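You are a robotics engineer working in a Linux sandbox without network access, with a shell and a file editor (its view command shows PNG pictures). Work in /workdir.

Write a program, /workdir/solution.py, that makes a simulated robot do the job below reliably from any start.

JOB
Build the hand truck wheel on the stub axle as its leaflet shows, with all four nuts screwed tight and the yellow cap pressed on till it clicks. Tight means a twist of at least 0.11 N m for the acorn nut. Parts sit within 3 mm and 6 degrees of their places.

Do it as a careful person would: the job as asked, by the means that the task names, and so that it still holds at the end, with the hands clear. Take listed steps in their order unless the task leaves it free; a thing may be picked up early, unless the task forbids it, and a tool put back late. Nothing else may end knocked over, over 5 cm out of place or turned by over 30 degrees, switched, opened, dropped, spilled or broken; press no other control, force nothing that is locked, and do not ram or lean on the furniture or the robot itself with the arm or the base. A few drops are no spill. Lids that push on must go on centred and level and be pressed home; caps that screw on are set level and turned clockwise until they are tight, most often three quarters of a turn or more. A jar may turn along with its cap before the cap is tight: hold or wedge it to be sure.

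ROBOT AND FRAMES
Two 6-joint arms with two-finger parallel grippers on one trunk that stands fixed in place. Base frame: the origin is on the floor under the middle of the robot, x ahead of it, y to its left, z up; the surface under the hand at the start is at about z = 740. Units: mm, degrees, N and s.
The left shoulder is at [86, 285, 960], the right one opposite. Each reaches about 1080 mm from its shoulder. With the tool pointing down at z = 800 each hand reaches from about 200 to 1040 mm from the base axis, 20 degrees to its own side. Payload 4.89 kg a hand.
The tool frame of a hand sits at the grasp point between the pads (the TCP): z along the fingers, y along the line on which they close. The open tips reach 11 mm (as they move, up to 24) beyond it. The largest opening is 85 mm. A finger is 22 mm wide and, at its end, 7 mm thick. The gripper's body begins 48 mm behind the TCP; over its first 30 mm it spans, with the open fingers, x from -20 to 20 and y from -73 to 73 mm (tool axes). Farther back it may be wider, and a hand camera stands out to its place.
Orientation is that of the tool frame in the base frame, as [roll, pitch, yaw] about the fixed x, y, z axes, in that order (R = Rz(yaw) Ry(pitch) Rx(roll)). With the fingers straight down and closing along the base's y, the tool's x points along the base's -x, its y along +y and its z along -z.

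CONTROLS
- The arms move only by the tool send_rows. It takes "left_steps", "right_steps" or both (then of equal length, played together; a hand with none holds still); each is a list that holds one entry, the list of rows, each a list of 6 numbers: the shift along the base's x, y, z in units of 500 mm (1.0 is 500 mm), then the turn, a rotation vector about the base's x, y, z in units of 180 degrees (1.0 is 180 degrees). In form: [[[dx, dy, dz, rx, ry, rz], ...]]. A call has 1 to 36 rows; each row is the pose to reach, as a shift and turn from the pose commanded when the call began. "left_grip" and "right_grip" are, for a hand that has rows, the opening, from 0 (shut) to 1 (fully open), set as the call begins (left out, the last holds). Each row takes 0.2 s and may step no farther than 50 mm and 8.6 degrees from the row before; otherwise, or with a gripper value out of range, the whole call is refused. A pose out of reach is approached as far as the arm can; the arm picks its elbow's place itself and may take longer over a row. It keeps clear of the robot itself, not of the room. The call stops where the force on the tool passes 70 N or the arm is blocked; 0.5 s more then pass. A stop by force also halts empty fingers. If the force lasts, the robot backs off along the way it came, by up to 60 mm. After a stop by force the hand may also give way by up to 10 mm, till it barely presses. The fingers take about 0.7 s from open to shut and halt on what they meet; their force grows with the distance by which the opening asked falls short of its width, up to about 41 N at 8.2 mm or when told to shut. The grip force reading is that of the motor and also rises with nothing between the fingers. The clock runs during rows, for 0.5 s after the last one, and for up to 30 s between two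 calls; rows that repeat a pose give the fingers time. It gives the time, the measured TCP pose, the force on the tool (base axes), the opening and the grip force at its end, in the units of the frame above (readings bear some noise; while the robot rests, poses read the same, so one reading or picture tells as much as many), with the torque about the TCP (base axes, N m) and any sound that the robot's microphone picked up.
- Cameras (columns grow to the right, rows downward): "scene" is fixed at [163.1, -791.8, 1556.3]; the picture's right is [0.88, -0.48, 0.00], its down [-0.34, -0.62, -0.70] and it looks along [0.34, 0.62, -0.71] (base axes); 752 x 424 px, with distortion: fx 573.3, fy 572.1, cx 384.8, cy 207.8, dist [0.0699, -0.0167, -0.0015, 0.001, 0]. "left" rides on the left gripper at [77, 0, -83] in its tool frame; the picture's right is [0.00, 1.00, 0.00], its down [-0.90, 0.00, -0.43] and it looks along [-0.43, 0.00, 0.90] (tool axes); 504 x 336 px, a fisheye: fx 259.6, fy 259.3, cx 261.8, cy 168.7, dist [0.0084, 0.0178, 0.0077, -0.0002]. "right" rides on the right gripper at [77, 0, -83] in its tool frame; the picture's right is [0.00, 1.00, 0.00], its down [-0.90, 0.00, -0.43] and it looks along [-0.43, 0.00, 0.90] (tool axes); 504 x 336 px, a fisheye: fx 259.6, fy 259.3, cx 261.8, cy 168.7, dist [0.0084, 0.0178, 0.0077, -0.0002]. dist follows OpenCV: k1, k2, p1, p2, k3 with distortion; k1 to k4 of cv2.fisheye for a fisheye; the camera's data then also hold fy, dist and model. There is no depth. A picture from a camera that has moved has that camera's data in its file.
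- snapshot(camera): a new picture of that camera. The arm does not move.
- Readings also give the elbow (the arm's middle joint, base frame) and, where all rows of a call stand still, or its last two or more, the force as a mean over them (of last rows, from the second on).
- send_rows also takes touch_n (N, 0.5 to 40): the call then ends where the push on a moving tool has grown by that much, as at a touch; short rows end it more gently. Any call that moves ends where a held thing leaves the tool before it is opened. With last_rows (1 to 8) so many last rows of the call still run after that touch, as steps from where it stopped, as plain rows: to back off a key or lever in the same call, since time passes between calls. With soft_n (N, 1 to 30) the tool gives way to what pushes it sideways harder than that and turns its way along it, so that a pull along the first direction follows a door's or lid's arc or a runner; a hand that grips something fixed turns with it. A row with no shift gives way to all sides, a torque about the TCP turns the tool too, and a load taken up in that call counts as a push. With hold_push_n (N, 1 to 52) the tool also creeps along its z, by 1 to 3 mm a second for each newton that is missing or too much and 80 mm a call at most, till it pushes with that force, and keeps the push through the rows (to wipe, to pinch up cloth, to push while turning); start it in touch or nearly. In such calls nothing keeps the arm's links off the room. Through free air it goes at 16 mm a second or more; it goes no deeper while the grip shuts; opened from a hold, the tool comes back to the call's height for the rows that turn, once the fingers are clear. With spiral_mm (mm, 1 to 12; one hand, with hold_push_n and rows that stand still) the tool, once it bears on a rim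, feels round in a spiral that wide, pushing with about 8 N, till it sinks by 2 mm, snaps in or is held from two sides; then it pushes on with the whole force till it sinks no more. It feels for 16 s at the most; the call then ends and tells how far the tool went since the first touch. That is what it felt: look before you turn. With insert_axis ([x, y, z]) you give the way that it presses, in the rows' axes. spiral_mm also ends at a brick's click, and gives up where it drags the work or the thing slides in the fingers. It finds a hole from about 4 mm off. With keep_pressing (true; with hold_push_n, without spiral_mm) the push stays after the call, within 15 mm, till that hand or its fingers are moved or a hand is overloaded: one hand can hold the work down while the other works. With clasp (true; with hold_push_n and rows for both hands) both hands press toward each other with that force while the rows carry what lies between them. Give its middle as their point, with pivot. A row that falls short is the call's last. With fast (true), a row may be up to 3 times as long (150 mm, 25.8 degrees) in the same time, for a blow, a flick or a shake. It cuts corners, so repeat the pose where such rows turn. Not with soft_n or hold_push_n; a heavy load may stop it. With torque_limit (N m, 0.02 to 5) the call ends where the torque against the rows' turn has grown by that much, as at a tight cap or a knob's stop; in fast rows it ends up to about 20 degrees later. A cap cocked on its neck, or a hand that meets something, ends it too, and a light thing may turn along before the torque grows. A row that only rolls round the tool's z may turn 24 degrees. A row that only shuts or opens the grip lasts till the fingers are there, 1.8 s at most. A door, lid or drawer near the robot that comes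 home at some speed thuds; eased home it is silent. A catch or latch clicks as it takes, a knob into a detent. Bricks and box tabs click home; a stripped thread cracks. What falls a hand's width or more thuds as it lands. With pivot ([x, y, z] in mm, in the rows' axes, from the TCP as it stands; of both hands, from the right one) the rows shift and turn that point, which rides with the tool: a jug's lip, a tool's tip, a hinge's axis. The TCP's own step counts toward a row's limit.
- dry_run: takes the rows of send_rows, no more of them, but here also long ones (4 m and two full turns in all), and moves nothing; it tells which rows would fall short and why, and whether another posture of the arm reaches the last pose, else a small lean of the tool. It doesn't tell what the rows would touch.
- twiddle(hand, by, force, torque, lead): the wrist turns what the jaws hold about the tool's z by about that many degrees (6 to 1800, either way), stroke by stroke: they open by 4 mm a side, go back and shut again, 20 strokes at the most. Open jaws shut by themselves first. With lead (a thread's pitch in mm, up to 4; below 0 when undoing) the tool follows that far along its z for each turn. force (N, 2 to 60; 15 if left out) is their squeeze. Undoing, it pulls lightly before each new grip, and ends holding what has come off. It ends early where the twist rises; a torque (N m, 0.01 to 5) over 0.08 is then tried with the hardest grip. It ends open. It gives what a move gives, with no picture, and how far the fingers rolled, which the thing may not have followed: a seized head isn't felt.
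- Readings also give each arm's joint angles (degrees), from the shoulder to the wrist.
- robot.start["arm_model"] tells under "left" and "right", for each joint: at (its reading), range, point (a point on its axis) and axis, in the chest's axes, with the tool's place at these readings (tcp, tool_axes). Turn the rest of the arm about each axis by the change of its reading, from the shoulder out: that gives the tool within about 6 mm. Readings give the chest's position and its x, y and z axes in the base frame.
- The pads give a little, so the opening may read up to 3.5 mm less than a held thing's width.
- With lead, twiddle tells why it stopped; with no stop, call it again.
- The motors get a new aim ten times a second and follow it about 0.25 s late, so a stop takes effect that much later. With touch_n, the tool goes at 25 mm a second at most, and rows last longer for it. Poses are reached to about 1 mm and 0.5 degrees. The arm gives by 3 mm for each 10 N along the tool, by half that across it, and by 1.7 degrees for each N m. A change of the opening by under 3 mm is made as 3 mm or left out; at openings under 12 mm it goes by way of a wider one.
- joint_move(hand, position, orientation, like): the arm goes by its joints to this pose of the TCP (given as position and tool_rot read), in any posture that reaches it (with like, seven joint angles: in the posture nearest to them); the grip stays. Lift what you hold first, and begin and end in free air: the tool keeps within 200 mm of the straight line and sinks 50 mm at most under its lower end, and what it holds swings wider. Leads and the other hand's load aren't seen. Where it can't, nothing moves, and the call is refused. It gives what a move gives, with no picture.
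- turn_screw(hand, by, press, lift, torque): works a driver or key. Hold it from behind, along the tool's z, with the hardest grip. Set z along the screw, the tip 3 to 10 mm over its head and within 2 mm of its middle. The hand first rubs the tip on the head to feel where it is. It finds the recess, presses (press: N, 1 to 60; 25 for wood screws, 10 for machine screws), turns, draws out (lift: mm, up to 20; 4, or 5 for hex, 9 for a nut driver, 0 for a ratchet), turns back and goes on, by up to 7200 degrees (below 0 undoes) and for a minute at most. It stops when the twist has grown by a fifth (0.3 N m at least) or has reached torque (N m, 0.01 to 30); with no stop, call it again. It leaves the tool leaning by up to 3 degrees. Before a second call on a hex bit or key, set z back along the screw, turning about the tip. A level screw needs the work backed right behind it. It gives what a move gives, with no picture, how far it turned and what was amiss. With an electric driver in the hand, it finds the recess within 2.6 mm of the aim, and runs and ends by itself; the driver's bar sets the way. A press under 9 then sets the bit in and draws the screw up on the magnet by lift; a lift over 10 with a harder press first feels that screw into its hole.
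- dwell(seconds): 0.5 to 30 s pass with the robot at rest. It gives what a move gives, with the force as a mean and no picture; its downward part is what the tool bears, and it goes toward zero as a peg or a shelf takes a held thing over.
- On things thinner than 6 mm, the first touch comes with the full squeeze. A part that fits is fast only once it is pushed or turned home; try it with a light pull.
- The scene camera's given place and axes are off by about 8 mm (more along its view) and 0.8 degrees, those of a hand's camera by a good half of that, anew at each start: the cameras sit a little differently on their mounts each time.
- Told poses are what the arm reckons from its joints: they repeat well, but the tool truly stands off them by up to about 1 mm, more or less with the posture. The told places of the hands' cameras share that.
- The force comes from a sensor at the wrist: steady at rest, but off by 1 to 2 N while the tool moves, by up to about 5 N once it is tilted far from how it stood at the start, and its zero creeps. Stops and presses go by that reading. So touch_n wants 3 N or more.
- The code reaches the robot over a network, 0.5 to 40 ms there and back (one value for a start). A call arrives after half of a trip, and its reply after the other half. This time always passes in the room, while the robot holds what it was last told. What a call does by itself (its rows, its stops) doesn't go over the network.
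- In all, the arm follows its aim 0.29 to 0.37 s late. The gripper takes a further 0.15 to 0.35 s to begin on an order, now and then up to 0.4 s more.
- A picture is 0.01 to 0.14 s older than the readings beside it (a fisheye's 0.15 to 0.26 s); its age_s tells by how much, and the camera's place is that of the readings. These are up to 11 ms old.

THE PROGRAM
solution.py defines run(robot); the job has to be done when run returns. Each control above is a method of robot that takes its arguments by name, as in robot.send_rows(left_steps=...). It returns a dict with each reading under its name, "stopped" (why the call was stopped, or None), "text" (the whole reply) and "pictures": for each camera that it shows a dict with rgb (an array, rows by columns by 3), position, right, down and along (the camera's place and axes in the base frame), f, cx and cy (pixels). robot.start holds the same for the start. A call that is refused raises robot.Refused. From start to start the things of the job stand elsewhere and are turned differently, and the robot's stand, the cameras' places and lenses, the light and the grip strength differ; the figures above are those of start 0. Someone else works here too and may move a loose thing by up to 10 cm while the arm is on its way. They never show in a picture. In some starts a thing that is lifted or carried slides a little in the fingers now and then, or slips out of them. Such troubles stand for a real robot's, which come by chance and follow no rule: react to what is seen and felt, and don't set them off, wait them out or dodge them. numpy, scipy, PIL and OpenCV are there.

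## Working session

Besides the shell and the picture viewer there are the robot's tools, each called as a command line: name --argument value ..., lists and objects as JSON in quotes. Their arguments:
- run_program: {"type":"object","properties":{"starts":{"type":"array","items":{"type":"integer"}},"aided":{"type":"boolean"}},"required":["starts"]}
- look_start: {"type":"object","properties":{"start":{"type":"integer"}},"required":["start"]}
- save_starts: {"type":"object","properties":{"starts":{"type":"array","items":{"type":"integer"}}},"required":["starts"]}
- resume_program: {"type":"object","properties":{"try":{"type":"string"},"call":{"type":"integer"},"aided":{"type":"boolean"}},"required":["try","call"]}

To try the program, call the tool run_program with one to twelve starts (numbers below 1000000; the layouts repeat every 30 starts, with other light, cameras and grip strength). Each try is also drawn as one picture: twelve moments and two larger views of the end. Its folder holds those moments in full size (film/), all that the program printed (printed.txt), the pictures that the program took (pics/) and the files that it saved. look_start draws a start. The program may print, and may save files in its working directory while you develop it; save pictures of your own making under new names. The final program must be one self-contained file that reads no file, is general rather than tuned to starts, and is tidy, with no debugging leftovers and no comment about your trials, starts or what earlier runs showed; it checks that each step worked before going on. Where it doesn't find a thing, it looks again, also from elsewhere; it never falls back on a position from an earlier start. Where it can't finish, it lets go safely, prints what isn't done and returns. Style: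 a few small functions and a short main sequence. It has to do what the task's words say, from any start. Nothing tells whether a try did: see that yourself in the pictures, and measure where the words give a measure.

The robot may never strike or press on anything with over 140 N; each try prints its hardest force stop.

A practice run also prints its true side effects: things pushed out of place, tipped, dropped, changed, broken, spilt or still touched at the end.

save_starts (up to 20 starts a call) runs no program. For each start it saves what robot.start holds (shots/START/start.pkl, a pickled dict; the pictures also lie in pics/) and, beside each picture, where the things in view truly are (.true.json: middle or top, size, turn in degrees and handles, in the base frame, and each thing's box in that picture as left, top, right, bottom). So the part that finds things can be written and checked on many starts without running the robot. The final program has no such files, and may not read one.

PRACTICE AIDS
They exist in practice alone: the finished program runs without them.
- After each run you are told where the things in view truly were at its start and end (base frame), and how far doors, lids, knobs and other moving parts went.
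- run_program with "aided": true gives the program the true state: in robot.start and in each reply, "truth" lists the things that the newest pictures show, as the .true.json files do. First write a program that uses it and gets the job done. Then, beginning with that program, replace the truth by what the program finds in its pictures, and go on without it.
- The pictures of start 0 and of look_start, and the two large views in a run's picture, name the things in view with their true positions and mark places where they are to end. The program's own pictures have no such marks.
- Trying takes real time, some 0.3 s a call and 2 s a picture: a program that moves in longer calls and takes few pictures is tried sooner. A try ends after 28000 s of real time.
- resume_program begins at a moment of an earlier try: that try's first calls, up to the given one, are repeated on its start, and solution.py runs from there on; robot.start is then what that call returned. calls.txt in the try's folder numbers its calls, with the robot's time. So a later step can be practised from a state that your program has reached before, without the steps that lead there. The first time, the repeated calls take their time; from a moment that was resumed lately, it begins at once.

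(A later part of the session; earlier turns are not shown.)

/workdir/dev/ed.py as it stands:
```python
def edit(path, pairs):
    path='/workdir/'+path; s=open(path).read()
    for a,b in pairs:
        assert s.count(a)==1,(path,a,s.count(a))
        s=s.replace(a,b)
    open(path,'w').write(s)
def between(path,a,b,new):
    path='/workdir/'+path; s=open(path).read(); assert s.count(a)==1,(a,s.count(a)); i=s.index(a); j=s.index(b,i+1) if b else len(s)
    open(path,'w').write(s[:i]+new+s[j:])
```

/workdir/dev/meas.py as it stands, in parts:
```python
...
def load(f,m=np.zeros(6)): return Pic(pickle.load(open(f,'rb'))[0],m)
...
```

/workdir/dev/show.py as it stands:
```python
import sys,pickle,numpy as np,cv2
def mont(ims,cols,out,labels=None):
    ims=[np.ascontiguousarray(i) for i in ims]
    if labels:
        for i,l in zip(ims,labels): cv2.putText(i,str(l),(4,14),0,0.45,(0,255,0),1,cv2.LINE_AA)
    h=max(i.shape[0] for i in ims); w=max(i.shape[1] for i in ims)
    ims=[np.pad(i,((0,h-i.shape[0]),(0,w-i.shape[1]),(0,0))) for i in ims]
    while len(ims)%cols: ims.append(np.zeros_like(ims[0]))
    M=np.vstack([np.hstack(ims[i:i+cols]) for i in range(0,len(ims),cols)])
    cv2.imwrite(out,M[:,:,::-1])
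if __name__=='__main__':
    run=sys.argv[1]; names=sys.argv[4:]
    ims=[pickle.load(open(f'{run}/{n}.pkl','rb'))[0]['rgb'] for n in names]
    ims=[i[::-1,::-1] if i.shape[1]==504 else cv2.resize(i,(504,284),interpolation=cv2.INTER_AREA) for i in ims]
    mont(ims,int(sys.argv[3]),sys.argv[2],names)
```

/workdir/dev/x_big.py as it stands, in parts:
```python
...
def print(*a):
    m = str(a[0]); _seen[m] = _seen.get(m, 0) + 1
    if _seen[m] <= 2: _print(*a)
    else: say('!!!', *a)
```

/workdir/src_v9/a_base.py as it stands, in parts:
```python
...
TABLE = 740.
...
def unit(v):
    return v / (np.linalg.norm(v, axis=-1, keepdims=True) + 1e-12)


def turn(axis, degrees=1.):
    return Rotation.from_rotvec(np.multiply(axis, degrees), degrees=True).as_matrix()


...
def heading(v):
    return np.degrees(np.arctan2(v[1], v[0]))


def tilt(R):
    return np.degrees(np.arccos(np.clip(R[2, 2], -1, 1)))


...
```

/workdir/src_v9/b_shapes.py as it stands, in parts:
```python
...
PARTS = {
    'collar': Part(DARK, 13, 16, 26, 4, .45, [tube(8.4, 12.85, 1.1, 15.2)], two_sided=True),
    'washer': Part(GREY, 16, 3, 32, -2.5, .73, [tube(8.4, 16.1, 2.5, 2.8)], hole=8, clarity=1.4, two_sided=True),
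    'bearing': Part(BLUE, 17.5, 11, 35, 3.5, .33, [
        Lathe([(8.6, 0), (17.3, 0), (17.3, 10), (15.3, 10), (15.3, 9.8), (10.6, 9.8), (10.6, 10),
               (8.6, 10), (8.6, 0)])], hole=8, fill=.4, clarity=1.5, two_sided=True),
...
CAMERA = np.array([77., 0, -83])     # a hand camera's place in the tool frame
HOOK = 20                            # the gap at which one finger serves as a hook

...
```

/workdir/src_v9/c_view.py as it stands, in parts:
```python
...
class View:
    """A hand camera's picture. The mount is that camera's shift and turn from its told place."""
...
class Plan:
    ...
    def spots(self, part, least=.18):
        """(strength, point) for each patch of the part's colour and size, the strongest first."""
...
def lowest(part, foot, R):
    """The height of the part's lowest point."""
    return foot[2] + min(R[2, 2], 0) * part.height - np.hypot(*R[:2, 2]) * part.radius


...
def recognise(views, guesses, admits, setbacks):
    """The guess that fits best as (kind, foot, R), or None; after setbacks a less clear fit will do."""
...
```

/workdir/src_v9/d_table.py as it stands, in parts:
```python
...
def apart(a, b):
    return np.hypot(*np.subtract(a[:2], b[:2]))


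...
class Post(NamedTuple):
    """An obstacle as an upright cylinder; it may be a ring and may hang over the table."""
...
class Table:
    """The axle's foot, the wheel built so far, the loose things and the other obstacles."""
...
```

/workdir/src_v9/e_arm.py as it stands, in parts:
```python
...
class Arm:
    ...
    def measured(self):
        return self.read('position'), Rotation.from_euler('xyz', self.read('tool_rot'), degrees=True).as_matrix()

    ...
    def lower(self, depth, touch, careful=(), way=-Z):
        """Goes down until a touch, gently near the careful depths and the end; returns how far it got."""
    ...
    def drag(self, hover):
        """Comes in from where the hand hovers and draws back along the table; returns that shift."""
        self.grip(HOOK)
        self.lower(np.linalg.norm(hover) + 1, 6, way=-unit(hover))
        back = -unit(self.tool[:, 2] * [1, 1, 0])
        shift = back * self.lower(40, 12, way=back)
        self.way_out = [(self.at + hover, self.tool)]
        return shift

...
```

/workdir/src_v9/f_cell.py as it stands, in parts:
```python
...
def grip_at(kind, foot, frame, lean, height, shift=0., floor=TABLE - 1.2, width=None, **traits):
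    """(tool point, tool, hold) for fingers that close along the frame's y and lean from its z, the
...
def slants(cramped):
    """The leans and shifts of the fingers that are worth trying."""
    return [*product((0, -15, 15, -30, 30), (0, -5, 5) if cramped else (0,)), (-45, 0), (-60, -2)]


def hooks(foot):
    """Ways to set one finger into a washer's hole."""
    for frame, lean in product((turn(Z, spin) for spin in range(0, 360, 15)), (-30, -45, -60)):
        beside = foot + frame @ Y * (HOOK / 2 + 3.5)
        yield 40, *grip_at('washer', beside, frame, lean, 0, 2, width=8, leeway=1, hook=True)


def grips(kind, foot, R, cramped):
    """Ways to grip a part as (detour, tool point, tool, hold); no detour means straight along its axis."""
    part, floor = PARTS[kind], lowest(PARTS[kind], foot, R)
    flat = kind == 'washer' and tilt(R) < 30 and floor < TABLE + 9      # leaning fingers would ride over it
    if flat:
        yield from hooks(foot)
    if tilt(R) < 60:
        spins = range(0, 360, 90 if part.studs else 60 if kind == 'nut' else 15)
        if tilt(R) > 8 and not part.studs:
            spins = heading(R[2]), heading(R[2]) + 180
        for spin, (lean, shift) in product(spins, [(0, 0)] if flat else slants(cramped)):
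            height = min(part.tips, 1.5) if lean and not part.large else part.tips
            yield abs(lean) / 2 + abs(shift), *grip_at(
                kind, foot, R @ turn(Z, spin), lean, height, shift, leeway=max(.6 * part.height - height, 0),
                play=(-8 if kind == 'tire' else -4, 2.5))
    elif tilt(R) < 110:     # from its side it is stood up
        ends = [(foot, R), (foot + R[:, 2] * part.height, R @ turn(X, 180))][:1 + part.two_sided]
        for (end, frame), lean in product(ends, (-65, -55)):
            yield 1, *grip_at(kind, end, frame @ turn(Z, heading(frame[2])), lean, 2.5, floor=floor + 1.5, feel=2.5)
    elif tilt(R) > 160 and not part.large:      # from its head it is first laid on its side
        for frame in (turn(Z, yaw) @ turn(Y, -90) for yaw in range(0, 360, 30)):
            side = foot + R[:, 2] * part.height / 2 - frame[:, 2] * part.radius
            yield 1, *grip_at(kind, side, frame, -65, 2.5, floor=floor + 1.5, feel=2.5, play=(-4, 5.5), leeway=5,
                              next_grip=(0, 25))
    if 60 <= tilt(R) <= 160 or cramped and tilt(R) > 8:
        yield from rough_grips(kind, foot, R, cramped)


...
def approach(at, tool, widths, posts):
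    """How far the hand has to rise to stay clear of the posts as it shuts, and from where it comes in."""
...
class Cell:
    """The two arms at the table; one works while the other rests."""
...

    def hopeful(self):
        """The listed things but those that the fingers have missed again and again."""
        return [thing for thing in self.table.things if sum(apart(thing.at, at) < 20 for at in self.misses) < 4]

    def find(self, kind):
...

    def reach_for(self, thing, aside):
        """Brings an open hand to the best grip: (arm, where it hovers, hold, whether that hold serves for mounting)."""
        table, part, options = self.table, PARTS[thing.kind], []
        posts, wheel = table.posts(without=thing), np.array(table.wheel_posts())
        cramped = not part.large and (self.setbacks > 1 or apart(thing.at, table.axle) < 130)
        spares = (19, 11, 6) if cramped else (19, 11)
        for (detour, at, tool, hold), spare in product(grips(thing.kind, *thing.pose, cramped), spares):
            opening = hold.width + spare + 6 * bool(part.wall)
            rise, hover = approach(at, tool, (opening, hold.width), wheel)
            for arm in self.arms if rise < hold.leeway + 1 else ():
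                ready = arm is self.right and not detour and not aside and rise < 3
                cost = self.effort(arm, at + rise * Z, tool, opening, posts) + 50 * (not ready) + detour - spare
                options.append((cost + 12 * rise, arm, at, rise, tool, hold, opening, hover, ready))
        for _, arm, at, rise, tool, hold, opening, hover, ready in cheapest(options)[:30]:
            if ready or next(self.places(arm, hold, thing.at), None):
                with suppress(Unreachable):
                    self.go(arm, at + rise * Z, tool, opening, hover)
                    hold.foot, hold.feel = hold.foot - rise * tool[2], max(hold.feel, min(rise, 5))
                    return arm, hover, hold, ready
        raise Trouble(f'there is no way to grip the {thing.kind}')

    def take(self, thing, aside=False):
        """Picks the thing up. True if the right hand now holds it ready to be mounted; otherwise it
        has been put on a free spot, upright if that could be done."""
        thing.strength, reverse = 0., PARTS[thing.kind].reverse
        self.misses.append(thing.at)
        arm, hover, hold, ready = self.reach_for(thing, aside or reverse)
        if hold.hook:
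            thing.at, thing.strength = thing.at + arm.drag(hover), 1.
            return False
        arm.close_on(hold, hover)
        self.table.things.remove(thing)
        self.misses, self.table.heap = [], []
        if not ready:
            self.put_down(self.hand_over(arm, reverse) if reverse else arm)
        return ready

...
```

```bash
cd /workdir; for s in 144 114 84 139 109 79; do echo "--- $s"; grep -n "MEASURE\|close_on\|drag\|!!!\|FIT aim\|TAKE" runs/047_start$s/log.txt | cut -c1-230; done
```

```text
--- 144
31: MEASURE #70 merit 33.7 clarity 1.75 washer c[ 722.02 -443.68  752.78] tilt 48.6 yaw -179.5 dir 0 | err [ 1.02  2.32 -0.22] true tilt 49 yaw -87.0
32: MEASURE #70 merit 9.2 clarity 0.91 washer c[ 713.92 -443.54  769.26] tilt 64.2 yaw 178.6 dir -2 | err [-7.08  2.46 16.26] true tilt 49 yaw -87.0
33: MEASURE #70 merit 8.5 clarity 0.94 nut c[ 725.59 -432.05  749.11] tilt 90.8 yaw -100.8 dir -13 | err [ -12.41 -505.05    2.11] true tilt 90 yaw -113.0
34: MEASURE #70 merit 8.4 clarity 0.91 nut c[ 723.88 -447.45  764.26] tilt 89.3 yaw -26.2 dir 65 | err [ -14.12 -520.45   17.26] true tilt 90 yaw -113.0
36:TAKE washer [ 721.97 -443.71  752.99] aside=False
38:  73 t80 r close_on.lower 7 {'touch_n': 6} p[ 712.4 -444.   772.7] F[-0.4  0.   0.2] Tz0.04 gap42.9 q[-14, 38, 100, 141, 89, -15]   
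39:  74 t82 r close_on.grip 1 {'grip': 0} p[ 712.3 -449.1  773.7] F[ -2.3 -12.9   1.9] Tz-0.07 gap30.8 q[-14, 37, 100, 141, 90, -15]   
48: MEASURE #85 merit 29.4 clarity 1.52 washer c[ 752.41 -520.92  741.81] tilt 0.0 yaw -0.0 dir -180 | err [0.41 1.08 0.81] true tilt 0 yaw -105.0
50:TAKE washer [ 752.5  -520.98  741.5 ] aside=False
52:  88 t103 r close_on.lower 7 {'touch_n': 6} p[ 752.5 -521.   762.4] F[0.2 0.6 0.4] Tz0.02 gap50.7 q[-19, 44, 88, 132, 90, 71]   
53:  89 t104 r close_on.grip 1 {'grip': 0} p[ 752.3 -520.8  764.1] F[-0.2  0.3  4.3] Tz0.01 gap30.8 q[-19, 44, 88, 132, 90, 71]   
55: FIT aim #92 moved [-0.03  0.06  0.4 ] turned [ 0.31 -0.02 -0.  ] len 0 sharp 0 washer c[ 564.7  -198.24  854.85] tilt 0.3 yaw -90.2 dir 69 | err [-0.3   1.76  0.85] true tilt 0 yaw -106.0
57:!!! HELD 30.8
--- 114
29: MEASURE #66 merit 34.0 clarity 1.79 washer c[ 721.33 -445.77  752.66] tilt 48.4 yaw -179.7 dir 0 | err [ 0.33  0.23 -0.34] true tilt 49 yaw -87.0
30: MEASURE #66 merit 11.5 clarity 0.95 washer c[ 716.36 -446.43  762.34] tilt 0.0 yaw 0.0 dir -180 | err [-4.64 -0.43  9.34] true tilt 49 yaw -87.0
31: MEASURE #66 merit 8.1 clarity 0.93 nut c[ 724.04 -435.71  750.15] tilt 92.5 yaw -100.3 dir -14 | err [ -13.96 -507.71    3.15] true tilt 90 yaw -113.0
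32: MEASURE #66 merit 9.0 clarity 0.95 nut c[ 723.49 -449.71  764.02] tilt 89.6 yaw -22.8 dir 68 | err [ -14.51 -521.71   17.02] true tilt 90 yaw -113.0
34:TAKE washer [ 721.25 -445.82  752.96] aside=False
36:  69 t80 r close_on.lower 7 {'touch_n': 6} p[ 712.  -446.2  774.7] F[-0.5  0.   4.6] Tz0.02 gap43.7 q[-14, 37, 100, 141, 89, -15]   
37:  70 t82 r close_on.grip 1 {'grip': 0} p[ 712.2 -446.4  779.1] F[-0.5  0.5 13.2] Tz0.01 gap0.0 q[-14, 37, 100, 141, 89, -15]   
38:  71 t84 r close_on.grip 1 {'grip': 43} p[ 712.3 -446.5  778.9] F[ 0.2 -0.5 -0.2] Tz0.01 gap42.9 q[-15, 37, 100, 141, 89, -15]   
39:!!! the fingers missed the washer
44: MEASURE #77 merit 3.2 clarity 0.58 washer c[739.83  77.6  751.31] tilt 96.0 yaw -165.2 dir -109 | err [  9.83 455.6   -3.69] true tilt 0 yaw -90.0
45: MEASURE #77 merit 17.0 clarity 1.32 nut c[738.56  72.25 748.67] tilt 93.7 yaw -20.5 dir -25 | err [0.56 0.25 1.67] true tilt 90 yaw -113.0
46: MEASURE #77 merit 7.1 clarity 0.86 washer c[739.59  73.14 750.39] tilt 65.9 yaw 73.4 dir -108 | err [  9.59 451.14  -4.61] true tilt 0 yaw -90.0
51: MEASURE #82 merit 20.4 clarity 1.38 nut c[538.33 171.01 748.7 ] tilt 88.8 yaw 145.9 dir -102 | err [-0.67 -0.99  1.7 ] true tilt 90 yaw 168.0
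52: MEASURE #82 merit 8.2 clarity 0.92 washer c[538.51 166.33 747.11] tilt 47.9 yaw -8.6 dir 171 | err [-191.49  544.33   -7.89] true tilt 0 yaw -90.0
57: MEASURE #87 merit 19.4 clarity 1.35 nut c[488.99 218.28 748.67] tilt 88.8 yaw 102.2 dir -97 | err [-1.01 -0.72  1.67] true tilt 90 yaw 173.0
58: MEASURE #87 merit 6.8 clarity 0.83 washer c[489.09 213.13 748.45] tilt 47.6 yaw -4.1 dir 175 | err [-240.91  591.13   -6.55] true tilt 0 yaw -90.0
63: MEASURE #92 merit 24.3 clarity 1.60 nut c[375.77 165.38 749.16] tilt 90.0 yaw 144.6 dir 56 | err [-1.23 -0.62  2.16] true tilt 90 yaw -33.0
64: MEASURE #92 merit 7.6 clarity 0.88 washer c[374.65 168.13 751.78] tilt 51.8 yaw -17.4 dir 165 | err [-355.35  546.13   -3.22] true tilt 0 yaw -90.0
69: MEASURE #97 merit 72.2 clarity 2.58 washer c[ 714.05 -451.8   750.09] tilt 35.6 yaw -179.8 dir 0 | err [0.05 0.2  1.09] true tilt 32 yaw -83.0
70: MEASURE #97 merit 14.1 clarity 1.12 washer c[ 709.93 -456.56  764.3 ] tilt 44.2 yaw 171.4 dir -11 | err [-4.07 -4.56 15.3 ] true tilt 32 yaw -83.0
71: MEASURE #97 merit 11.1 clarity 0.93 nut c[ 718.54 -461.91  752.45] tilt 128.1 yaw 138.7 dir 138 | err [ -19.46 -533.91    5.45] true tilt 90 yaw -113.0
72: MEASURE #97 merit 11.2 clarity 1.00 nut c[ 715.8  -447.71  764.71] tilt 125.2 yaw 171.9 dir 161 | err [ -22.2  -519.71   17.71] true tilt 90 yaw -113.0
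74:TAKE washer [ 713.94 -451.8   750.53] aside=False
76:  100 t126 r close_on.lower 7 {'touch_n': 6} p[ 702.8 -451.5  766.5] F[1.9 0.4 0.3] Tz-0.01 gap51.2 q[-19, 41, 121, 196, 79, 164]   
77:  101 t128 r close_on.grip 1 {'grip': 0} p[ 702.7 -450.9  767.1] F[0.7 1.2 2.2] Tz0.04 gap31.7 q[-19, 41, 121, 196, 79, 164]   
79: FIT aim #104 moved [-0.14 -0.16  1.8 ] turned [-0.52 -0.03 -0.  ] len 0 sharp 0 washer c[ 564.46 -200.65  856.4 ] tilt 0.7 yaw -89.7 dir -88 | err [-0.54  0.35  2.4 ] true tilt 3 yaw 7.0
81:!!! HELD 31.7
--- 84
30: MEASURE #69 merit 33.0 clarity 1.75 washer c[ 720.78 -445.05  752.33] tilt 47.1 yaw -179.8 dir 0 | err [-0.22  0.95 -0.67] true tilt 49 yaw -87.0
31: MEASURE #69 merit 8.5 clarity 0.88 washer c[ 711.37 -443.76  771.54] tilt 64.6 yaw -169.5 dir 8 | err [-9.63  2.24 18.54] true tilt 49 yaw -87.0
32: MEASURE #69 merit 7.9 clarity 0.88 nut c[ 722.57 -448.62  764.02] tilt 88.6 yaw -24.3 dir 68 | err [ -15.43 -520.62   17.02] true tilt 90 yaw -113.0
34:TAKE washer [ 720.68 -445.11  752.75] aside=False
36:  72 t82 r close_on.lower 7 {'touch_n': 6} p[ 711.6 -445.4  772.7] F[-0.5  0.9  0.7] Tz-0.02 gap42.8 q[-14, 38, 99, 139, 89, -15]   
37:  73 t83 r close_on.grip 1 {'grip': 0} p[ 711.6 -445.4  772.7] F[-0.7  0.8  0.7] Tz-0.02 gap32.0 q[-14, 38, 99, 139, 89, -15]   
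46: MEASURE #84 merit 31.5 clarity 1.59 washer c[ 754.17 -523.15  741.94] tilt 0.0 yaw 0.0 dir -180 | err [-0.83  0.85  0.94] true tilt 0 yaw -114.0
48:TAKE washer [ 754.31 -523.15  741.5 ] aside=False
50:  87 t105 r close_on.lower 7 {'touch_n': 6} p[ 754.  -523.3  762. ] F[0.1 0.6 0.1] Tz0.0 gap51.2 q[-20, 44, 87, 131, 90, 26]   
51:  88 t107 r close_on.grip 1 {'grip': 0} p[ 754.6 -522.9  763.7] F[-1.4  0.1  3.4] Tz-0.01 gap29.5 q[-20, 44, 87, 131, 90, 26]   
53: FIT aim #91 moved [0.04 0.45 0.15] turned [-0.14 -0.74  0.  ] len 0 sharp 0 washer c[ 564.11 -198.69  854.14] tilt 0.5 yaw 0.0 dir -28 | err [-0.89  0.31  0.14] true tilt 0 yaw -67.0
55:!!! HELD 29.5
--- 139
29: MEASURE #66 merit 44.0 clarity 2.02 washer c[ 721.17 -397.18  752.42] tilt 48.3 yaw -178.6 dir 1 | err [ 0.17  0.82 -0.58] true tilt 49 yaw -90.0
30: MEASURE #66 merit 13.4 clarity 1.11 washer c[ 713.75 -397.73  767.85] tilt 63.4 yaw 178.4 dir -2 | err [-7.25  0.27 14.85] true tilt 49 yaw -90.0
31: MEASURE #66 merit 11.3 clarity 1.10 nut c[ 723.98 -386.76  750.24] tilt 91.3 yaw -106.2 dir -19 | err [ -39.02 -554.76    3.24] true tilt 90 yaw 23.0
32: MEASURE #66 merit 10.3 clarity 1.01 nut c[ 723.69 -400.16  763.09] tilt 87.3 yaw -28.6 dir 66 | err [ -39.31 -568.16   16.09] true tilt 90 yaw 23.0
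34:TAKE washer [ 721.03 -397.26  752.94] aside=False
36:  69 t81 r close_on.lower 7 {'touch_n': 6} p[ 711.4 -398.   772.6] F[-0.4  0.4  0.3] Tz-0.01 gap42.9 q[-10, 37, 100, 141, 89, -12]   
37:  70 t82 r close_on.grip 1 {'grip': 0} p[ 711.3 -398.   772.6] F[-0.6 -0.1  0.6] Tz0.0 gap32.0 q[-10, 38, 100, 141, 89, -12]   
46: MEASURE #81 merit 33.3 clarity 1.63 washer c[ 629.41 -422.96  741.83] tilt 0.0 yaw 0.0 dir -180 | err [-0.59  1.04  0.83] true tilt 0 yaw -92.0
48:TAKE washer [ 629.52 -423.02  741.5 ] aside=False
50:  84 t104 r close_on.lower 7 {'touch_n': 6} p[ 629.5 -423.1  761.7] F[-0.3  0.2  0.3] Tz0.01 gap50.7 q[-14, 32, 112, 144, 90, 76]   
51:  85 t106 r close_on.grip 1 {'grip': 0} p[ 629.2 -423.1  763.6] F[-0.2  0.4  4.6] Tz-0.01 gap32.0 q[-14, 32, 112, 144, 90, 76]   
53: FIT aim #88 moved [-0.23  0.08  0.33] turned [-0.57 -0.04  0.  ] len 0 sharp 0 washer c[ 564.49 -148.9   854.77] tilt 0.6 yaw -90.4 dir -106 | err [-0.51  0.1  -0.23] true tilt 0 yaw -93.0
55:!!! HELD 32.0
--- 109
29: MEASURE #66 merit 33.9 clarity 1.77 washer c[ 721.69 -398.61  753.07] tilt 47.9 yaw -178.7 dir 1 | err [ 0.69 -0.61  0.07] true tilt 49 yaw -90.0
30: MEASURE #66 merit 11.5 clarity 1.03 washer c[ 713.85 -399.08  768.84] tilt 62.5 yaw 176.0 dir -5 | err [-7.15 -1.08 15.84] true tilt 49 yaw -90.0
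31: MEASURE #66 merit 10.2 clarity 1.04 nut c[ 724.9  -387.97  749.81] tilt 91.9 yaw -101.0 dir -14 | err [ -38.1  -555.97    2.81] true tilt 90 yaw 23.0
32: MEASURE #66 merit 9.5 clarity 0.96 nut c[ 725.54 -393.42  759.44] tilt 92.7 yaw -148.6 dir -64 | err [ -37.46 -561.42   12.44] true tilt 90 yaw 23.0
34:TAKE washer [ 721.74 -398.59  752.88] aside=False
36:  69 t77 r close_on.lower 7 {'touch_n': 6} p[ 712.1 -398.5  772.7] F[-0.3 -0.3  0.1] Tz0.01 gap43.2 q[-10, 38, 100, 140, 90, -11]   
37:  70 t79 r close_on.grip 1 {'grip': 0} p[ 712.1 -399.3  773. ] F[-0.4 -2.   0. ] Tz-0.03 gap32.0 q[-10, 38, 100, 140, 90, -11]   
46: MEASURE #81 merit 32.2 clarity 1.61 washer c[ 630.3  -426.38  741.71] tilt 0.0 yaw 0.0 dir -180 | err [ 0.3  -0.38  0.71] true tilt 0 yaw -87.0
47: MEASURE #81 merit 4.7 clarity 0.69 nut c[ 632.04 -428.69  742.3 ] tilt 89.6 yaw -147.2 dir -57 | err [-130.96 -596.69   -4.7 ] true tilt 90 yaw 23.0
49:TAKE washer [ 630.35 -426.43  741.5 ] aside=False
51:  84 t100 r close_on.lower 7 {'touch_n': 6} p[ 630.9 -426.3  762.5] F[-0.1  0.2  0. ] Tz0.01 gap51.2 q[-14, 32, 112, 144, 90, 76]   
52:  85 t102 r close_on.grip 1 {'grip': 0} p[ 630.6 -426.1  763.3] F[-0.4 -0.1  3. ] Tz0.01 gap32.0 q[-14, 32, 112, 144, 90, 76]   
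54: FIT aim #88 moved [ 0.24  0.09 -0.07] turned [ 0.34 -0.01  0.  ] len 0 sharp 0 washer c[ 564.95 -150.41  854.18] tilt 0.3 yaw -90.2 dir 87 | err [-0.05 -0.41  0.18] true tilt 0 yaw -80.0
56:!!! HELD 31.2
--- 79
29: MEASURE #66 merit 27.2 clarity 1.58 washer c[ 722.69 -399.13  753.43] tilt 48.8 yaw -179.3 dir 1 | err [ 1.69 -1.13  0.43] true tilt 49 yaw -90.0
30: MEASURE #66 merit 7.1 clarity 0.80 washer c[ 713.3  -397.51  773.42] tilt 65.1 yaw -168.6 dir 8 | err [-7.7   0.49 20.42] true tilt 49 yaw -90.0
31: MEASURE #66 merit 7.6 clarity 0.86 nut c[ 724.42 -402.65  765.19] tilt 89.2 yaw -23.4 dir 68 | err [ -38.58 -570.65   18.19] true tilt 90 yaw 23.0
33:TAKE washer [ 722.79 -399.09  753.03] aside=False
35:  69 t77 r close_on.lower 7 {'touch_n': 6} p[ 713.3 -399.3  775.5] F[-0.4  0.6  1. ] Tz0.03 gap43.2 q[-10, 37, 100, 141, 89, -11] stopped in row 7 (right hand): the force on the tool changed by as much as   
36:  70 t78 r close_on.grip 1 {'grip': 0} p[ 713.5 -399.5  780.1] F[-1.9 -1.5  9.7] Tz-0.02 gap0.0 q[-10, 37, 100, 141, 89, -11]   
37:  71 t80 r close_on.grip 1 {'grip': 43} p[ 713.4 -399.7  779.2] F[0.  0.5 0.2] Tz0.01 gap42.7 q[-10, 37, 100, 141, 89, -11]   
38:!!! the fingers missed the washer
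43: MEASURE #77 merit 14.6 clarity 1.23 nut c[633.1  189.65 749.13] tilt 91.2 yaw 79.2 dir 40 | err [2.1  0.65 2.13] true tilt 90 yaw -52.0
48: MEASURE #82 merit 16.5 clarity 1.32 nut c[597.3  245.86 749.12] tilt 90.5 yaw 81.7 dir 95 | err [1.3  0.86 2.12] true tilt 90 yaw 3.0
49: MEASURE #82 merit 10.5 clarity 1.03 washer c[596.77 245.3  755.75] tilt 64.2 yaw -0.0 dir -179 | err [-133.23  573.3     0.75] true tilt 0 yaw -90.0
54: MEASURE #87 merit 16.2 clarity 1.29 nut c[440.27 345.11 747.36] tilt 89.6 yaw 1.7 dir 110 | err [1.27 0.11 0.36] true tilt 90 yaw 21.0
59: MEASURE #92 merit 6.0 clarity 0.80 washer c[756.55 166.78 750.17] tilt 80.9 yaw 83.1 dir -156 | err [ 26.55 494.78  -4.83] true tilt 0 yaw -90.0
60: MEASURE #92 merit 19.9 clarity 1.43 nut c[764.78 167.32 748.82] tilt 90.8 yaw 38.5 dir 113 | err [ 1.78 -0.68  1.82] true tilt 90 yaw 23.0
69: MEASURE #103 merit 63.4 clarity 2.40 washer c[ 717.92 -398.27  751.35] tilt 39.0 yaw -179.7 dir 0 | err [ 0.92 -1.27  1.35] true tilt 37 yaw -86.0
70: MEASURE #103 merit 13.7 clarity 1.13 washer c[ 711.14 -404.35  770.35] tilt 47.6 yaw -67.3 dir 113 | err [-5.86 -7.35 20.35] true tilt 37 yaw -86.0
71: MEASURE #103 merit 10.0 clarity 1.01 nut c[ 712.89 -406.28  754.99] tilt 87.6 yaw -110.8 dir -18 | err [ -50.11 -574.28    7.99] true tilt 90 yaw 23.0
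72: MEASURE #103 merit 10.8 clarity 0.99 nut c[ 717.97 -393.1   771.31] tilt 128.4 yaw -166.7 dir -120 | err [ -45.03 -561.1    24.31] true tilt 90 yaw 23.0
74:TAKE washer [ 717.95 -398.27  751.24] aside=False
76:  106 t125 r close_on.lower 7 {'touch_n': 6} p[ 707.4 -398.4  770.3] F[-0.5  0.7  0.1] Tz0.0 gap43.2 q[-11, 36, 105, 151, 88, -11]   
77:  107 t127 r close_on.grip 1 {'grip': 0} p[ 707.4 -398.4  770.3] F[-0.5  1.1  0.2] Tz-0.02 gap31.7 q[-11, 36, 105, 151, 88, -11]   
86: MEASURE #118 merit 24.0 clarity 1.39 washer c[ 630.38 -451.87  741.71] tilt 0.0 yaw -0.0 dir -180 | err [ 1.38 -0.87  0.71] true tilt 0 yaw -83.0
88:TAKE washer [ 630.44 -451.86  741.5 ] aside=False
90:  121 t148 r close_on.lower 7 {'touch_n': 6} p[ 630.6 -451.6  762.5] F[-0.3  0.3 -0.5] Tz0.01 gap51.1 q[-17, 32, 112, 144, 90, -77]   
91:  122 t150 r close_on.grip 1 {'grip': 0} p[ 630.4 -451.4  763.7] F[0.5 0.  2. ] Tz0.03 gap31.7 q[-17, 32, 112, 144, 90, -77]   
93: FIT aim #125 moved [ 0.64 -0.19 -0.37] turned [1.52 0.12 0.  ] len 0 sharp 0 washer c[ 566.24 -150.63  854.07] tilt 1.5 yaw 89.9 dir 95 | err [ 0.24 -0.63  0.07] true tilt 0 yaw -53.0
95:!!! HELD 31.7
```

```bash
cd /workdir; python3 - <<'E'
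import cv2,glob,numpy as np
ims=[]
for n,box in [(665,(110,90,310,190)),(699,(110,30,340,130)),(697,(110,100,230,300)),(711,(110,100,230,300)),(679,(210,40,330,240)),(1003,(110,40,410,260))]:
    im=cv2.imread(glob.glob(f'runs/046_start144/pics/{n:03d}_*.png')[0]); x0,y0,x1,y1=box; im=im[y0:y1,x0:x1]
    f=min(700/im.shape[1],420/im.shape[0]); im=cv2.resize(im,None,fx=f,fy=f,interpolation=cv2.INTER_CUBIC)
    c=np.zeros((420,700,3),np.uint8); c[:im.shape[0],:im.shape[1]]=im[:420,:700]; ims.append(c)
cv2.imwrite('out/m1.png',np.vstack([np.hstack(ims[i:i+2]) for i in range(0,6,2)]))
E
```

```text
(no output)
```

View /workdir/out/m1.png

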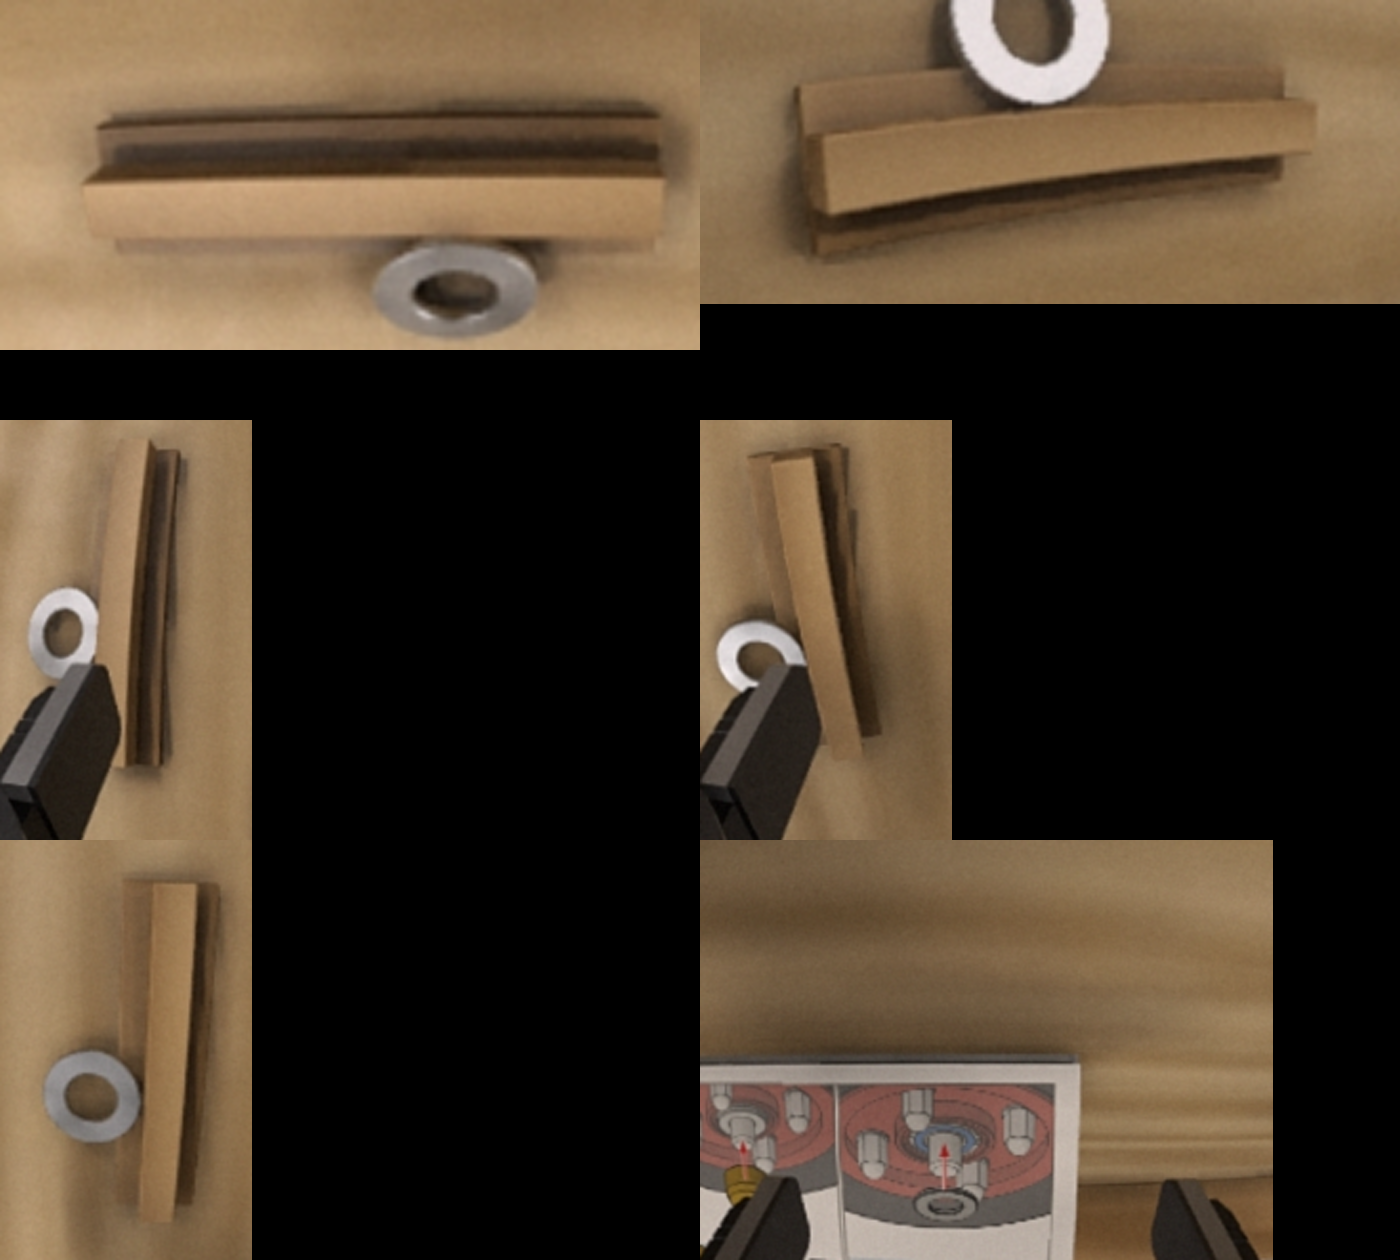

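```bash
cd /workdir; python3 - <<'E'
import glob,re
run='runs/046_start144'
sn=[l.split() for l in open(run+'/calls.txt') if 'snapshot' in l]
ps=sorted(int(re.findall(r'(\d+)_',f.split('/')[-1])[0]) for f in glob.glob(run+'/pics/*.png'))[3:]
print(len(sn),len(ps))
print([(p,s[0],s[1]) for p,s in zip(ps,sn) if 560<p<800])
import pickle
st=pickle.load(open('runs/047_start144/states.pkl','rb')); print(st.keys()); s=list(st.values())[0]; print(s['axle'],s['rests'],s['things'],s['arms'])
E
```

```text
258 258
[(566, '516', '823.5'), (568, '518', '824.9'), (582, '531', '849.1'), (584, '533', '850.5'), (591, '540', '862.1'), (654, '601', '970.7'), (656, '603', '972.1'), (665, '612', '985.6'), (667, '614', '987.0'), (677, '623', '1002.0'), (679, '625', '1003.5'), (686, '632', '1012.6'), (688, '634', '1014.1'), (697, '643', '1028.6'), (699, '645', '1030.0'), (709, '655', '1042.8'), (711, '657', '1044.2'), (716, '661', '1048.0'), (718, '663', '1049.4'), (727, '672', '1064.0'), (729, '674', '1065.4'), (733, '678', '1070.8'), (735, '680', '1072.2'), (738, '683', '1076.9'), (740, '685', '1078.3'), (750, '695', '1095.0'), (752, '697', '1096.5'), (762, '706', '1109.8'), (764, '708', '1111.3'), (773, '717', '1126.7'), (775, '719', '1128.1'), (784, '728', '1142.1'), (786, '730', '1143.5'), (789, '733', '1149.6'), (791, '735', '1151.1'), (794, '738', '1157.0'), (796, '740', '1158.5')]
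dict_keys([63])
[ 564.82243511 -198.26549394  740.        ] [(np.float64(720.8224351122468), np.float64(-444.2654939365565), 25, 754.0, 0.0, 0.0), (np.float64(732.8224351122468), np.float64(-376.2654939365565), 25, 754.0, 0.0, 0.0)] [('rim', array([ 472.82243511, -646.26549394,  751.        ]), np.float64(0.9518249207256599)), ('hub', array([ 522.82243511, -444.26549394,  751.        ]), np.float64(0.9301367438072363)), ('tire', array([578.82243511,   5.73450606, 751.        ]), np.float64(0.912952803130118)), ('cap', array([ 676.82243511, -238.26549394,  751.        ]), np.float64(0.974760658481503)), ('nut', array([490.82243511, 217.73450606, 751.        ]), np.float64(0.911766247024795)), ('nut', array([538.82243511, 171.73450606, 751.        ]), np.float64(0.8722473507247366)), ('nut', array([740.82243511,  71.73450606, 751.        ]), np.float64(0.8629283953303355)), ('nut', array([378.82243511, 167.73450606, 751.        ]), np.float64(0.8415542238459791)), ('washer', array([ 720.82243511, -444.26549394,  751.        ]), np.float64(0.8358913151049628)), ('collar', array([ 454.82243511, -166.26549394,  751.        ]), np.float64(0.8142342961387352)), ('bearing', array([ 658.82243511, -524.26549394,  751.        ]), np.float64(0.7380498354650392)), ('sleeve', array([ 374.82243511, -286.26549394,  751.        ]), np.float64(0.6918704137164873)), ('bearing', array([ 704.82243511, -602.26549394,  751.        ]), np.float64(0.6853826050480841)), ('collar', array([196.82243511, 267.73450606, 751.        ]), np.float64(0.23586139210481127))] [(array([ 2.55330588, -0.14533136,  5.57809263, -0.12130036,  0.11080305,
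       -0.18661577]), array([ 449.95, -519.85, 1099.8 ]), array([[-9.99998477e-01,  2.28462847e-06,  1.74532704e-03],
       [ 7.61543791e-07,  9.99999619e-01, -8.72664515e-04],
       [-1.74532837e-03, -8.72661857e-04, -9.99998096e-01]])), (array([-1.28776496e+00, -7.65466307e-01,  1.02169415e+01,  3.61826952e-01,
        1.98836380e-02,  9.92449583e-03]), array([ 592.70660687, -188.10244482,  889.85      ]), array([[ 9.39692621e-01,  3.42019622e-01, -5.96937458e-04],
       [ 3.42020143e-01, -9.39691190e-01,  1.64007219e-03],
       [-9.24559562e-17, -1.74532837e-03, -9.99998477e-01]]))]
```

```bash
cd /workdir; cat dev/lib.py; cat runs/046_start144/pics/677_right.json; cat > dev/t_rail.py <<'E'
import sys,json,glob,pickle; sys.path.insert(0,'/workdir/dev')
from lib import *
from PIL import Image
st=list(pickle.load(open('runs/047_start144/states.pkl','rb')).values())[0]
def view(n):
    f=glob.glob(f'runs/046_start144/pics/{n:03d}_*.png')[0]; j=json.load(open(f[:-3]+'json'))
    p={k:(np.array(v) if isinstance(v,list) else v) for k,v in j.items()}; p['rgb']=np.array(Image.open(f).convert('RGB'))
    A=np.column_stack([p[a] for a in ('right','down','along')]); B=np.array([[0,1,0],[-.9,0,-.43],[-.43,0,.9]]).T
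    tool=A@np.linalg.inv(B); return View(p,st['arms'][0][0].copy(),p['position']-tool@CAMERA,tool,85)
tb=Table(st['axle']); tb.rests=[Post(*p) for p in st['rests']]; tb.leaflet=[Post(*p) for p in st['leaflet']]
for a,b in [(654,656),(665,667),(677,679),(686,688),(716,718),(738,740),(750,752),(762,764),(773,775)]:
    vs=[view(a),view(b)]; g=tb.spots(vs,'washer',np.array([714,-430,750.]),40,.1)[:2]
    r=recognise(vs,g,tb.admits,0)
    if r: k,f,R=r; print(a,f+R[:,2]*1.5,round(tilt(R),1),round(heading(-R[:,2])), lowest(PARTS[k],f,R))
    else: print(a,None)
E
python3 dev/t_rail.py
```

```text
import glob,pickle,sys,time,re,os
for _f in sorted(glob.glob('/workdir/src/[a-y]_*.py')): exec(compile(open(_f).read(),_f,'exec'))
sys.path.insert(0,'/workdir/dev')
from show import mont
np.set_printoptions(suppress=True,precision=2,linewidth=200)
def ld(f): return pickle.load(open(f,'rb'))
def overlay(v,bodies,foot,R,size=300,half=None):
    eye,_=v.camera(); P,_=contour(bodies,(eye-foot)@R); q=v.pixels(P@R.T+foot)
    c=(q.min(0)+q.max(0))/2; h=half or np.abs(q-c).max()*1.3; k=size/2/h
    A=np.array([[k,0,size/2-k*c[0]],[0,k,size/2-k*c[1]]])
    im=cv2.warpAffine(v.picture['rgb'],A,(size,size),flags=cv2.INTER_CUBIC)
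    for w in q: cv2.circle(im,tuple(int(round(a)) for a in A@[*w,1]),1 if size>250 else 0,(0,255,0),-1)
    return im[::-1,::-1]
CAL=ld('/workdir/out/cal.pkl')
KIND={'collar':'collar','washer':'washer','bearing':'bearing','hub':'hub','sleeve':'sleeve','tire':'tire','plate':'rim','nut':'nut','cap':'cap'}
def truth_pose(t):
    k=KIND[t['name'].split()[-1]]; c=np.array(t['centre'],float)
    if t['tilt']<10: R=turn(Z,t['yaw'])
    elif k=='nut': R=turn(Z,t['yaw']+90)@turn(Y,-90)
    else: R=turn(Y,-t['tilt'])
    return c-R[:,2]*t['size'][2]/2,R
def pairs(kinds=None):
    for f in sorted(glob.glob('/workdir/runs/013_start*/*_a.pkl')):
        run='runs/'+f.split('/')[-2]; tag=f.split('/')[-1][:-6]; k=KIND[re.sub(r'\d','',tag)]
        if kinds and k not in kinds: continue
        m=CAL[run,'left' if k=='nut' else 'right'].copy()
        (pa,ra),(pb,rb)=ld(f),ld(f[:-5]+'b.pkl')
        c=np.array(pb['position'])+150*np.array(pb['along'])
        ts=[t for t in rb['truth'] if KIND.get(t['name'].split()[-1])==k]
        t=min(ts,key=lambda t:np.linalg.norm(t['centre']-c))
        yield run,tag,k,[V(pa,m),V(pb,m)],t

CAMAX=Rotation.from_matrix(np.array([[0,1,0],[-.9,0,-.43],[-.43,0,.9]]).T).as_matrix()
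def toolpose(p):
    A=np.column_stack([p[a] for a in ('right','down','along')]); R=Rotation.from_matrix(A@CAMAX.T).as_matrix()
    return np.array(p['position'])-R@[77,0,-83],R
def V(p,m,gap=85): return View(p,m,*toolpose(p),gap)
SHAPES={k:p.bodies for k,p in PARTS.items()}; SHAPES['stand']=STAND
from PIL import Image
def looks(run):
    Ls=ld(f'/workdir/runs/{run}/looks.pkl'); fs=sorted((f for f in glob.glob(f'/workdir/runs/{run}/pics/*.png') if not os.path.basename(f).startswith('000')),key=lambda f:int(os.path.basename(f).split('_')[0]))
    if len(fs)!=len(Ls): print('pics',len(fs),'looks',len(Ls))
    for L,f in zip(Ls,fs): L['file']=f
    return Ls
def view_of(run, L, mount=None):
    p=dict(L['picture']); p['rgb']=np.array(Image.open(L['file']).convert('RGB'))
    v=View(p,(L['mount'] if mount is None else mount).copy(),*L['pose'],L['gap']); v.n=L['n']; return v
def mounts(run): 
    s=ld(f'/workdir/runs/{run}/states.pkl'); s=s[min(s)]; return dict(right=s['arms'][0][0],left=s['arms'][1][0]),s
{"position": [634.0, -424.5, 908.6], "right": [0.0, 1.0, -0.0015], "down": [0.9019, 0.0006, 0.4319], "along": [0.4319, -0.0013, -0.9019], "f": 259.6, "cx": 261.8, "cy": 168.7, "fy": 259.3, "dist": [0.0084, 0.0178, 0.0077, -0.0002], "model": "fisheye", "age_s": 0.191}654 [ 714.59 -437.98  749.96] 32.9 5 740.0
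665 [ 710.88 -425.31  749.28] 29.9 10 740.0
677 [ 708.59 -421.92  741.5 ] 0.0 -180 740.0
686 [ 707.91 -421.27  744.32] 10.2 11 740.0
716 [ 708.16 -421.05  745.16] 13.4 5 740.0
738 None
750 None
762 None
773 None
```

```bash
cd /workdir; python3 - <<'E'
import sys; sys.path.insert(0,'dev')
from ed import *
between('src/f_cell.py','def grips(kind, foot, R, cramped):','    elif tilt(R) < 110:','''def axial_grips(kind, foot, R, slants):
    """Grips on the sides of a part that is more or less upright."""
    part, leaning = PARTS[kind], tilt(R) > 8 and not PARTS[kind].studs
    spins = heading(R[2]) + np.array([0, 180]) if leaning else range(0, 360, 90 if part.studs else 15)
    for spin, (lean, shift) in product(range(0, 360, 60) if kind == 'nut' and not leaning else spins, slants):
        frame, height = R @ turn(Z, spin), min(part.tips, 1.5) if lean and not part.large else part.tips
        if leaning and kind == 'washer':    # the tips keep off what it leans on
            shift -= np.sign(frame[2, 0]) * (3 if lean else 6)
        yield abs(lean) / 2 + abs(shift), *grip_at(
            kind, foot, frame, lean, height, shift, leeway=max(.6 * part.height - height, 0),
            play=(-8 if kind == 'tire' else -4, 2.5))


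def grips(kind, foot, R, cramped):
    """Ways to grip a part as (detour, tool point, tool, hold); no detour means straight along its axis."""
    part, floor = PARTS[kind], lowest(PARTS[kind], foot, R)
    if kind == 'washer' and tilt(R) < 30 and floor < TABLE + 9:     # leaning fingers would ride over it
        yield from axial_grips(kind, foot, R, [(0, 0)])
        yield from hooks(foot)
    elif tilt(R) < 60:
        yield from axial_grips(kind, foot, R, slants(cramped))
''')
edit('src/f_cell.py',[
('''def axial_grips(kind, foot, R, slants):''','''def axial_grips(kind, foot, R, angles):'''),
('''    spins = heading(R[2]) + np.array([0, 180]) if leaning else range(0, 360, 90 if part.studs else 15)
    for spin, (lean, shift) in product(range(0, 360, 60) if kind == 'nut' and not leaning else spins, slants):
''','''    spins = range(0, 360, 90 if part.studs else 60 if kind == 'nut' else 15)
    for spin, (lean, shift) in product((heading(R[2]), heading(R[2]) + 180) if leaning else spins, angles):
'''),
('''    def hopeful(self):
        """The listed things but those that the fingers have missed again and again."""
        return [thing for thing in self.table.things if sum(apart(thing.at, at) < 20 for at in self.misses) < 4]
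''','''    def attempts(self, thing):
        return sum(apart(thing.at, at) < 20 for at in self.misses)

    def hopeful(self):
        """The listed things but those that the fingers have missed again and again."""
        return [thing for thing in self.table.things if self.attempts(thing) < 4]
'''),
('''    def reach_for(self, thing, aside):''','''    def drag_gain(self, thing, tool):
        """What speaks for dragging: that it leads off the rests, and that the last grip here has missed."""
        end = thing.at - DRAG * unit(tool[:, 2] * [1, 1, 0])
        away = min([apart(end, rest) for rest in self.table.rests] + [2 * DRAG])
        return 2 * (away - 2 * DRAG) + 200 * (self.attempts(thing) % 2 == 0)

    def reach_for(self, thing, aside):'''),
('''            rise, hover = approach(at, tool, (opening, hold.width), wheel)
''','''            rise, hover = approach(at, tool, (opening, hold.width), wheel)
            gain = spare + (self.drag_gain(thing, tool) if hold.hook else 0)
'''),
("+ 50 * (not ready) + detour - spare","+ 50 * (not ready) + detour - gain"),
('''        thing.strength, reverse = 0., PARTS[thing.kind].reverse
        self.misses.append(thing.at)
''','''        self.misses.append(thing.at)
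        thing.strength, reverse = 1 / (1 + self.attempts(thing)), PARTS[thing.kind].reverse
'''),
])
edit('src/b_shapes.py',[("HOOK = 20                            # the gap at which one finger serves as a hook","HOOK, DRAG = 20, 40                  # the gap at which one finger serves as a hook, and how far it drags")])
edit('src/e_arm.py',[("self.lower(40, 12, way=back)","self.lower(DRAG, 12, way=back)")])
E
awk 'length>120{print FILENAME": "FNR}' src/*.py
python3 - <<'E'
import pickle
st=list(pickle.load(open('/workdir/runs/047_start144/states.pkl','rb')).values())[0]
import numpy as np
st=dict(st); st['done']=12; st['wheel_yaw']=-3.; st['n']=621
st['things']=[('washer',np.array([709,-422,751.]),1.),('cap',np.array([630,-399,751.]),1.)]
pickle.dump({621:st},open('/workdir/runs/046_start144/states.pkl','wb'))
E
sed -n 612,634p runs/046_start144/calls.txt | tr '\n' ';'
cat > dev/x_sync.py <<'E'


# dev only: a resumed state whose arm poses are unknown
_init2, _persist2 = Cell.__init__, Cell.persist
def persist2(cell, action, *a, **k):
    r = _persist2(cell, action, *a, **k)
    if action.__name__ == 'survey':
        for x in cell.arms: x.at, x.tool = x.measured()
        cell.busy = cell.right
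    return r
Cell.persist = persist2
E
python3 dev/build.py resume runs/046_start144 621 stop 13 extra dev/x_sync.py
```

```text
612 985.6 s snapshot;613 987.0 s send_rows;614 987.0 s snapshot;615 989.0 s dry_run;616 992.2 s send_rows;617 994.2 s send_rows;618 996.2 s send_rows;619 998.8 s send_rows;620 999.4 s dry_run;621 1000.2 s send_rows;622 1002.0 s send_rows;623 1002.0 s snapshot;624 1003.4 s send_rows;625 1003.5 s snapshot;626 1005.6 s dry_run;627 1007.6 s send_rows;628 1009.0 s send_rows;629 1009.6 s dry_run;630 1010.4 s send_rows;631 1012.6 s send_rows;632 1012.6 s snapshot;633 1014.0 s send_rows;634 1014.1 s snapshot;1675 lines
```

resume_program --try "046_start144" --call 625 --aided true

```text
start 144: the program ran to its end; ended at 1064 s after 44 calls; force stops 0; side effects: none; picture: runs/048_start144/film.png
truly, at the start (base frame, mm): axle collar middle [455.0, -167.0, 748.0], turned -128.0 degrees; axle washer middle [730.0, -378.0, 755.0], turned -90.0 degrees; ball bearing middle [658.0, -527.0, 745.0], turned -111.0 degrees; wheel hub middle [524.0, -445.0, 766.0], turned -108.0 degrees; spacer sleeve middle [377.0, -285.0, 752.0], turned 166.0 degrees; ball bearing middle [705.0, -603.0, 745.0], turned -162.0 degrees; foam tire middle [572.0, 2.0, 766.0], turned -177.0 degrees; rim plate middle [473.0, -649.0, 746.0], turned 67.0 degrees; axle washer middle [721.0, -446.0, 753.0], turned -87.0 degrees; acorn nut middle [490.0, 219.0, 747.0], turned 173.0 degrees; acorn nut middle [539.0, 172.0, 747.0], turned 168.0 degrees; acorn nut middle [376.0, 166.0, 747.0], turned -33.0 degrees; acorn nut middle [738.0, 73.0, 747.0], turned -113.0 degrees; axle cap middle [679.0, -239.0, 751.0], turned 74.0 degrees; wheel leaflet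 middle [889.0, -200.0, 873.0], turned -90.0 degrees
truly, at the end (base frame, mm): axle collar middle [565.0, -200.0, 762.0], turned -126.0 degrees; axle washer middle [565.0, -200.0, 771.0], turned -64.0 degrees; ball bearing middle [565.0, -199.0, 778.0], turned -107.0 degrees; wheel hub middle [566.0, -199.0, 799.0], turned -105.0 degrees; spacer sleeve middle [565.0, -200.0, 796.0], turned 143.0 degrees; ball bearing middle [565.0, -200.0, 814.0], turned -165.0 degrees; foam tire middle [565.0, -199.0, 795.0], turned 151.0 degrees; rim plate middle [566.0, -199.0, 813.0], turned 74.0 degrees; axle washer middle [566.0, -200.0, 821.0], turned -39.0 degrees; acorn nut middle [585.0, -232.0, 821.0], turned 180.0 degrees; acorn nut middle [533.0, -218.0, 821.0], turned -148.0 degrees; acorn nut middle [547.0, -166.0, 821.0], turned -30.0 degrees; acorn nut middle [599.0, -180.0, 821.0], turned 153.0 degrees; axle cap middle [630.0, -399.0, 751.0], turned 56.0 degrees; filter cover middle [540.0, 710.0, 773.0], turned -90.0 degrees
[1014] the fingers met something over the washer
[1064] Not done: cap
```

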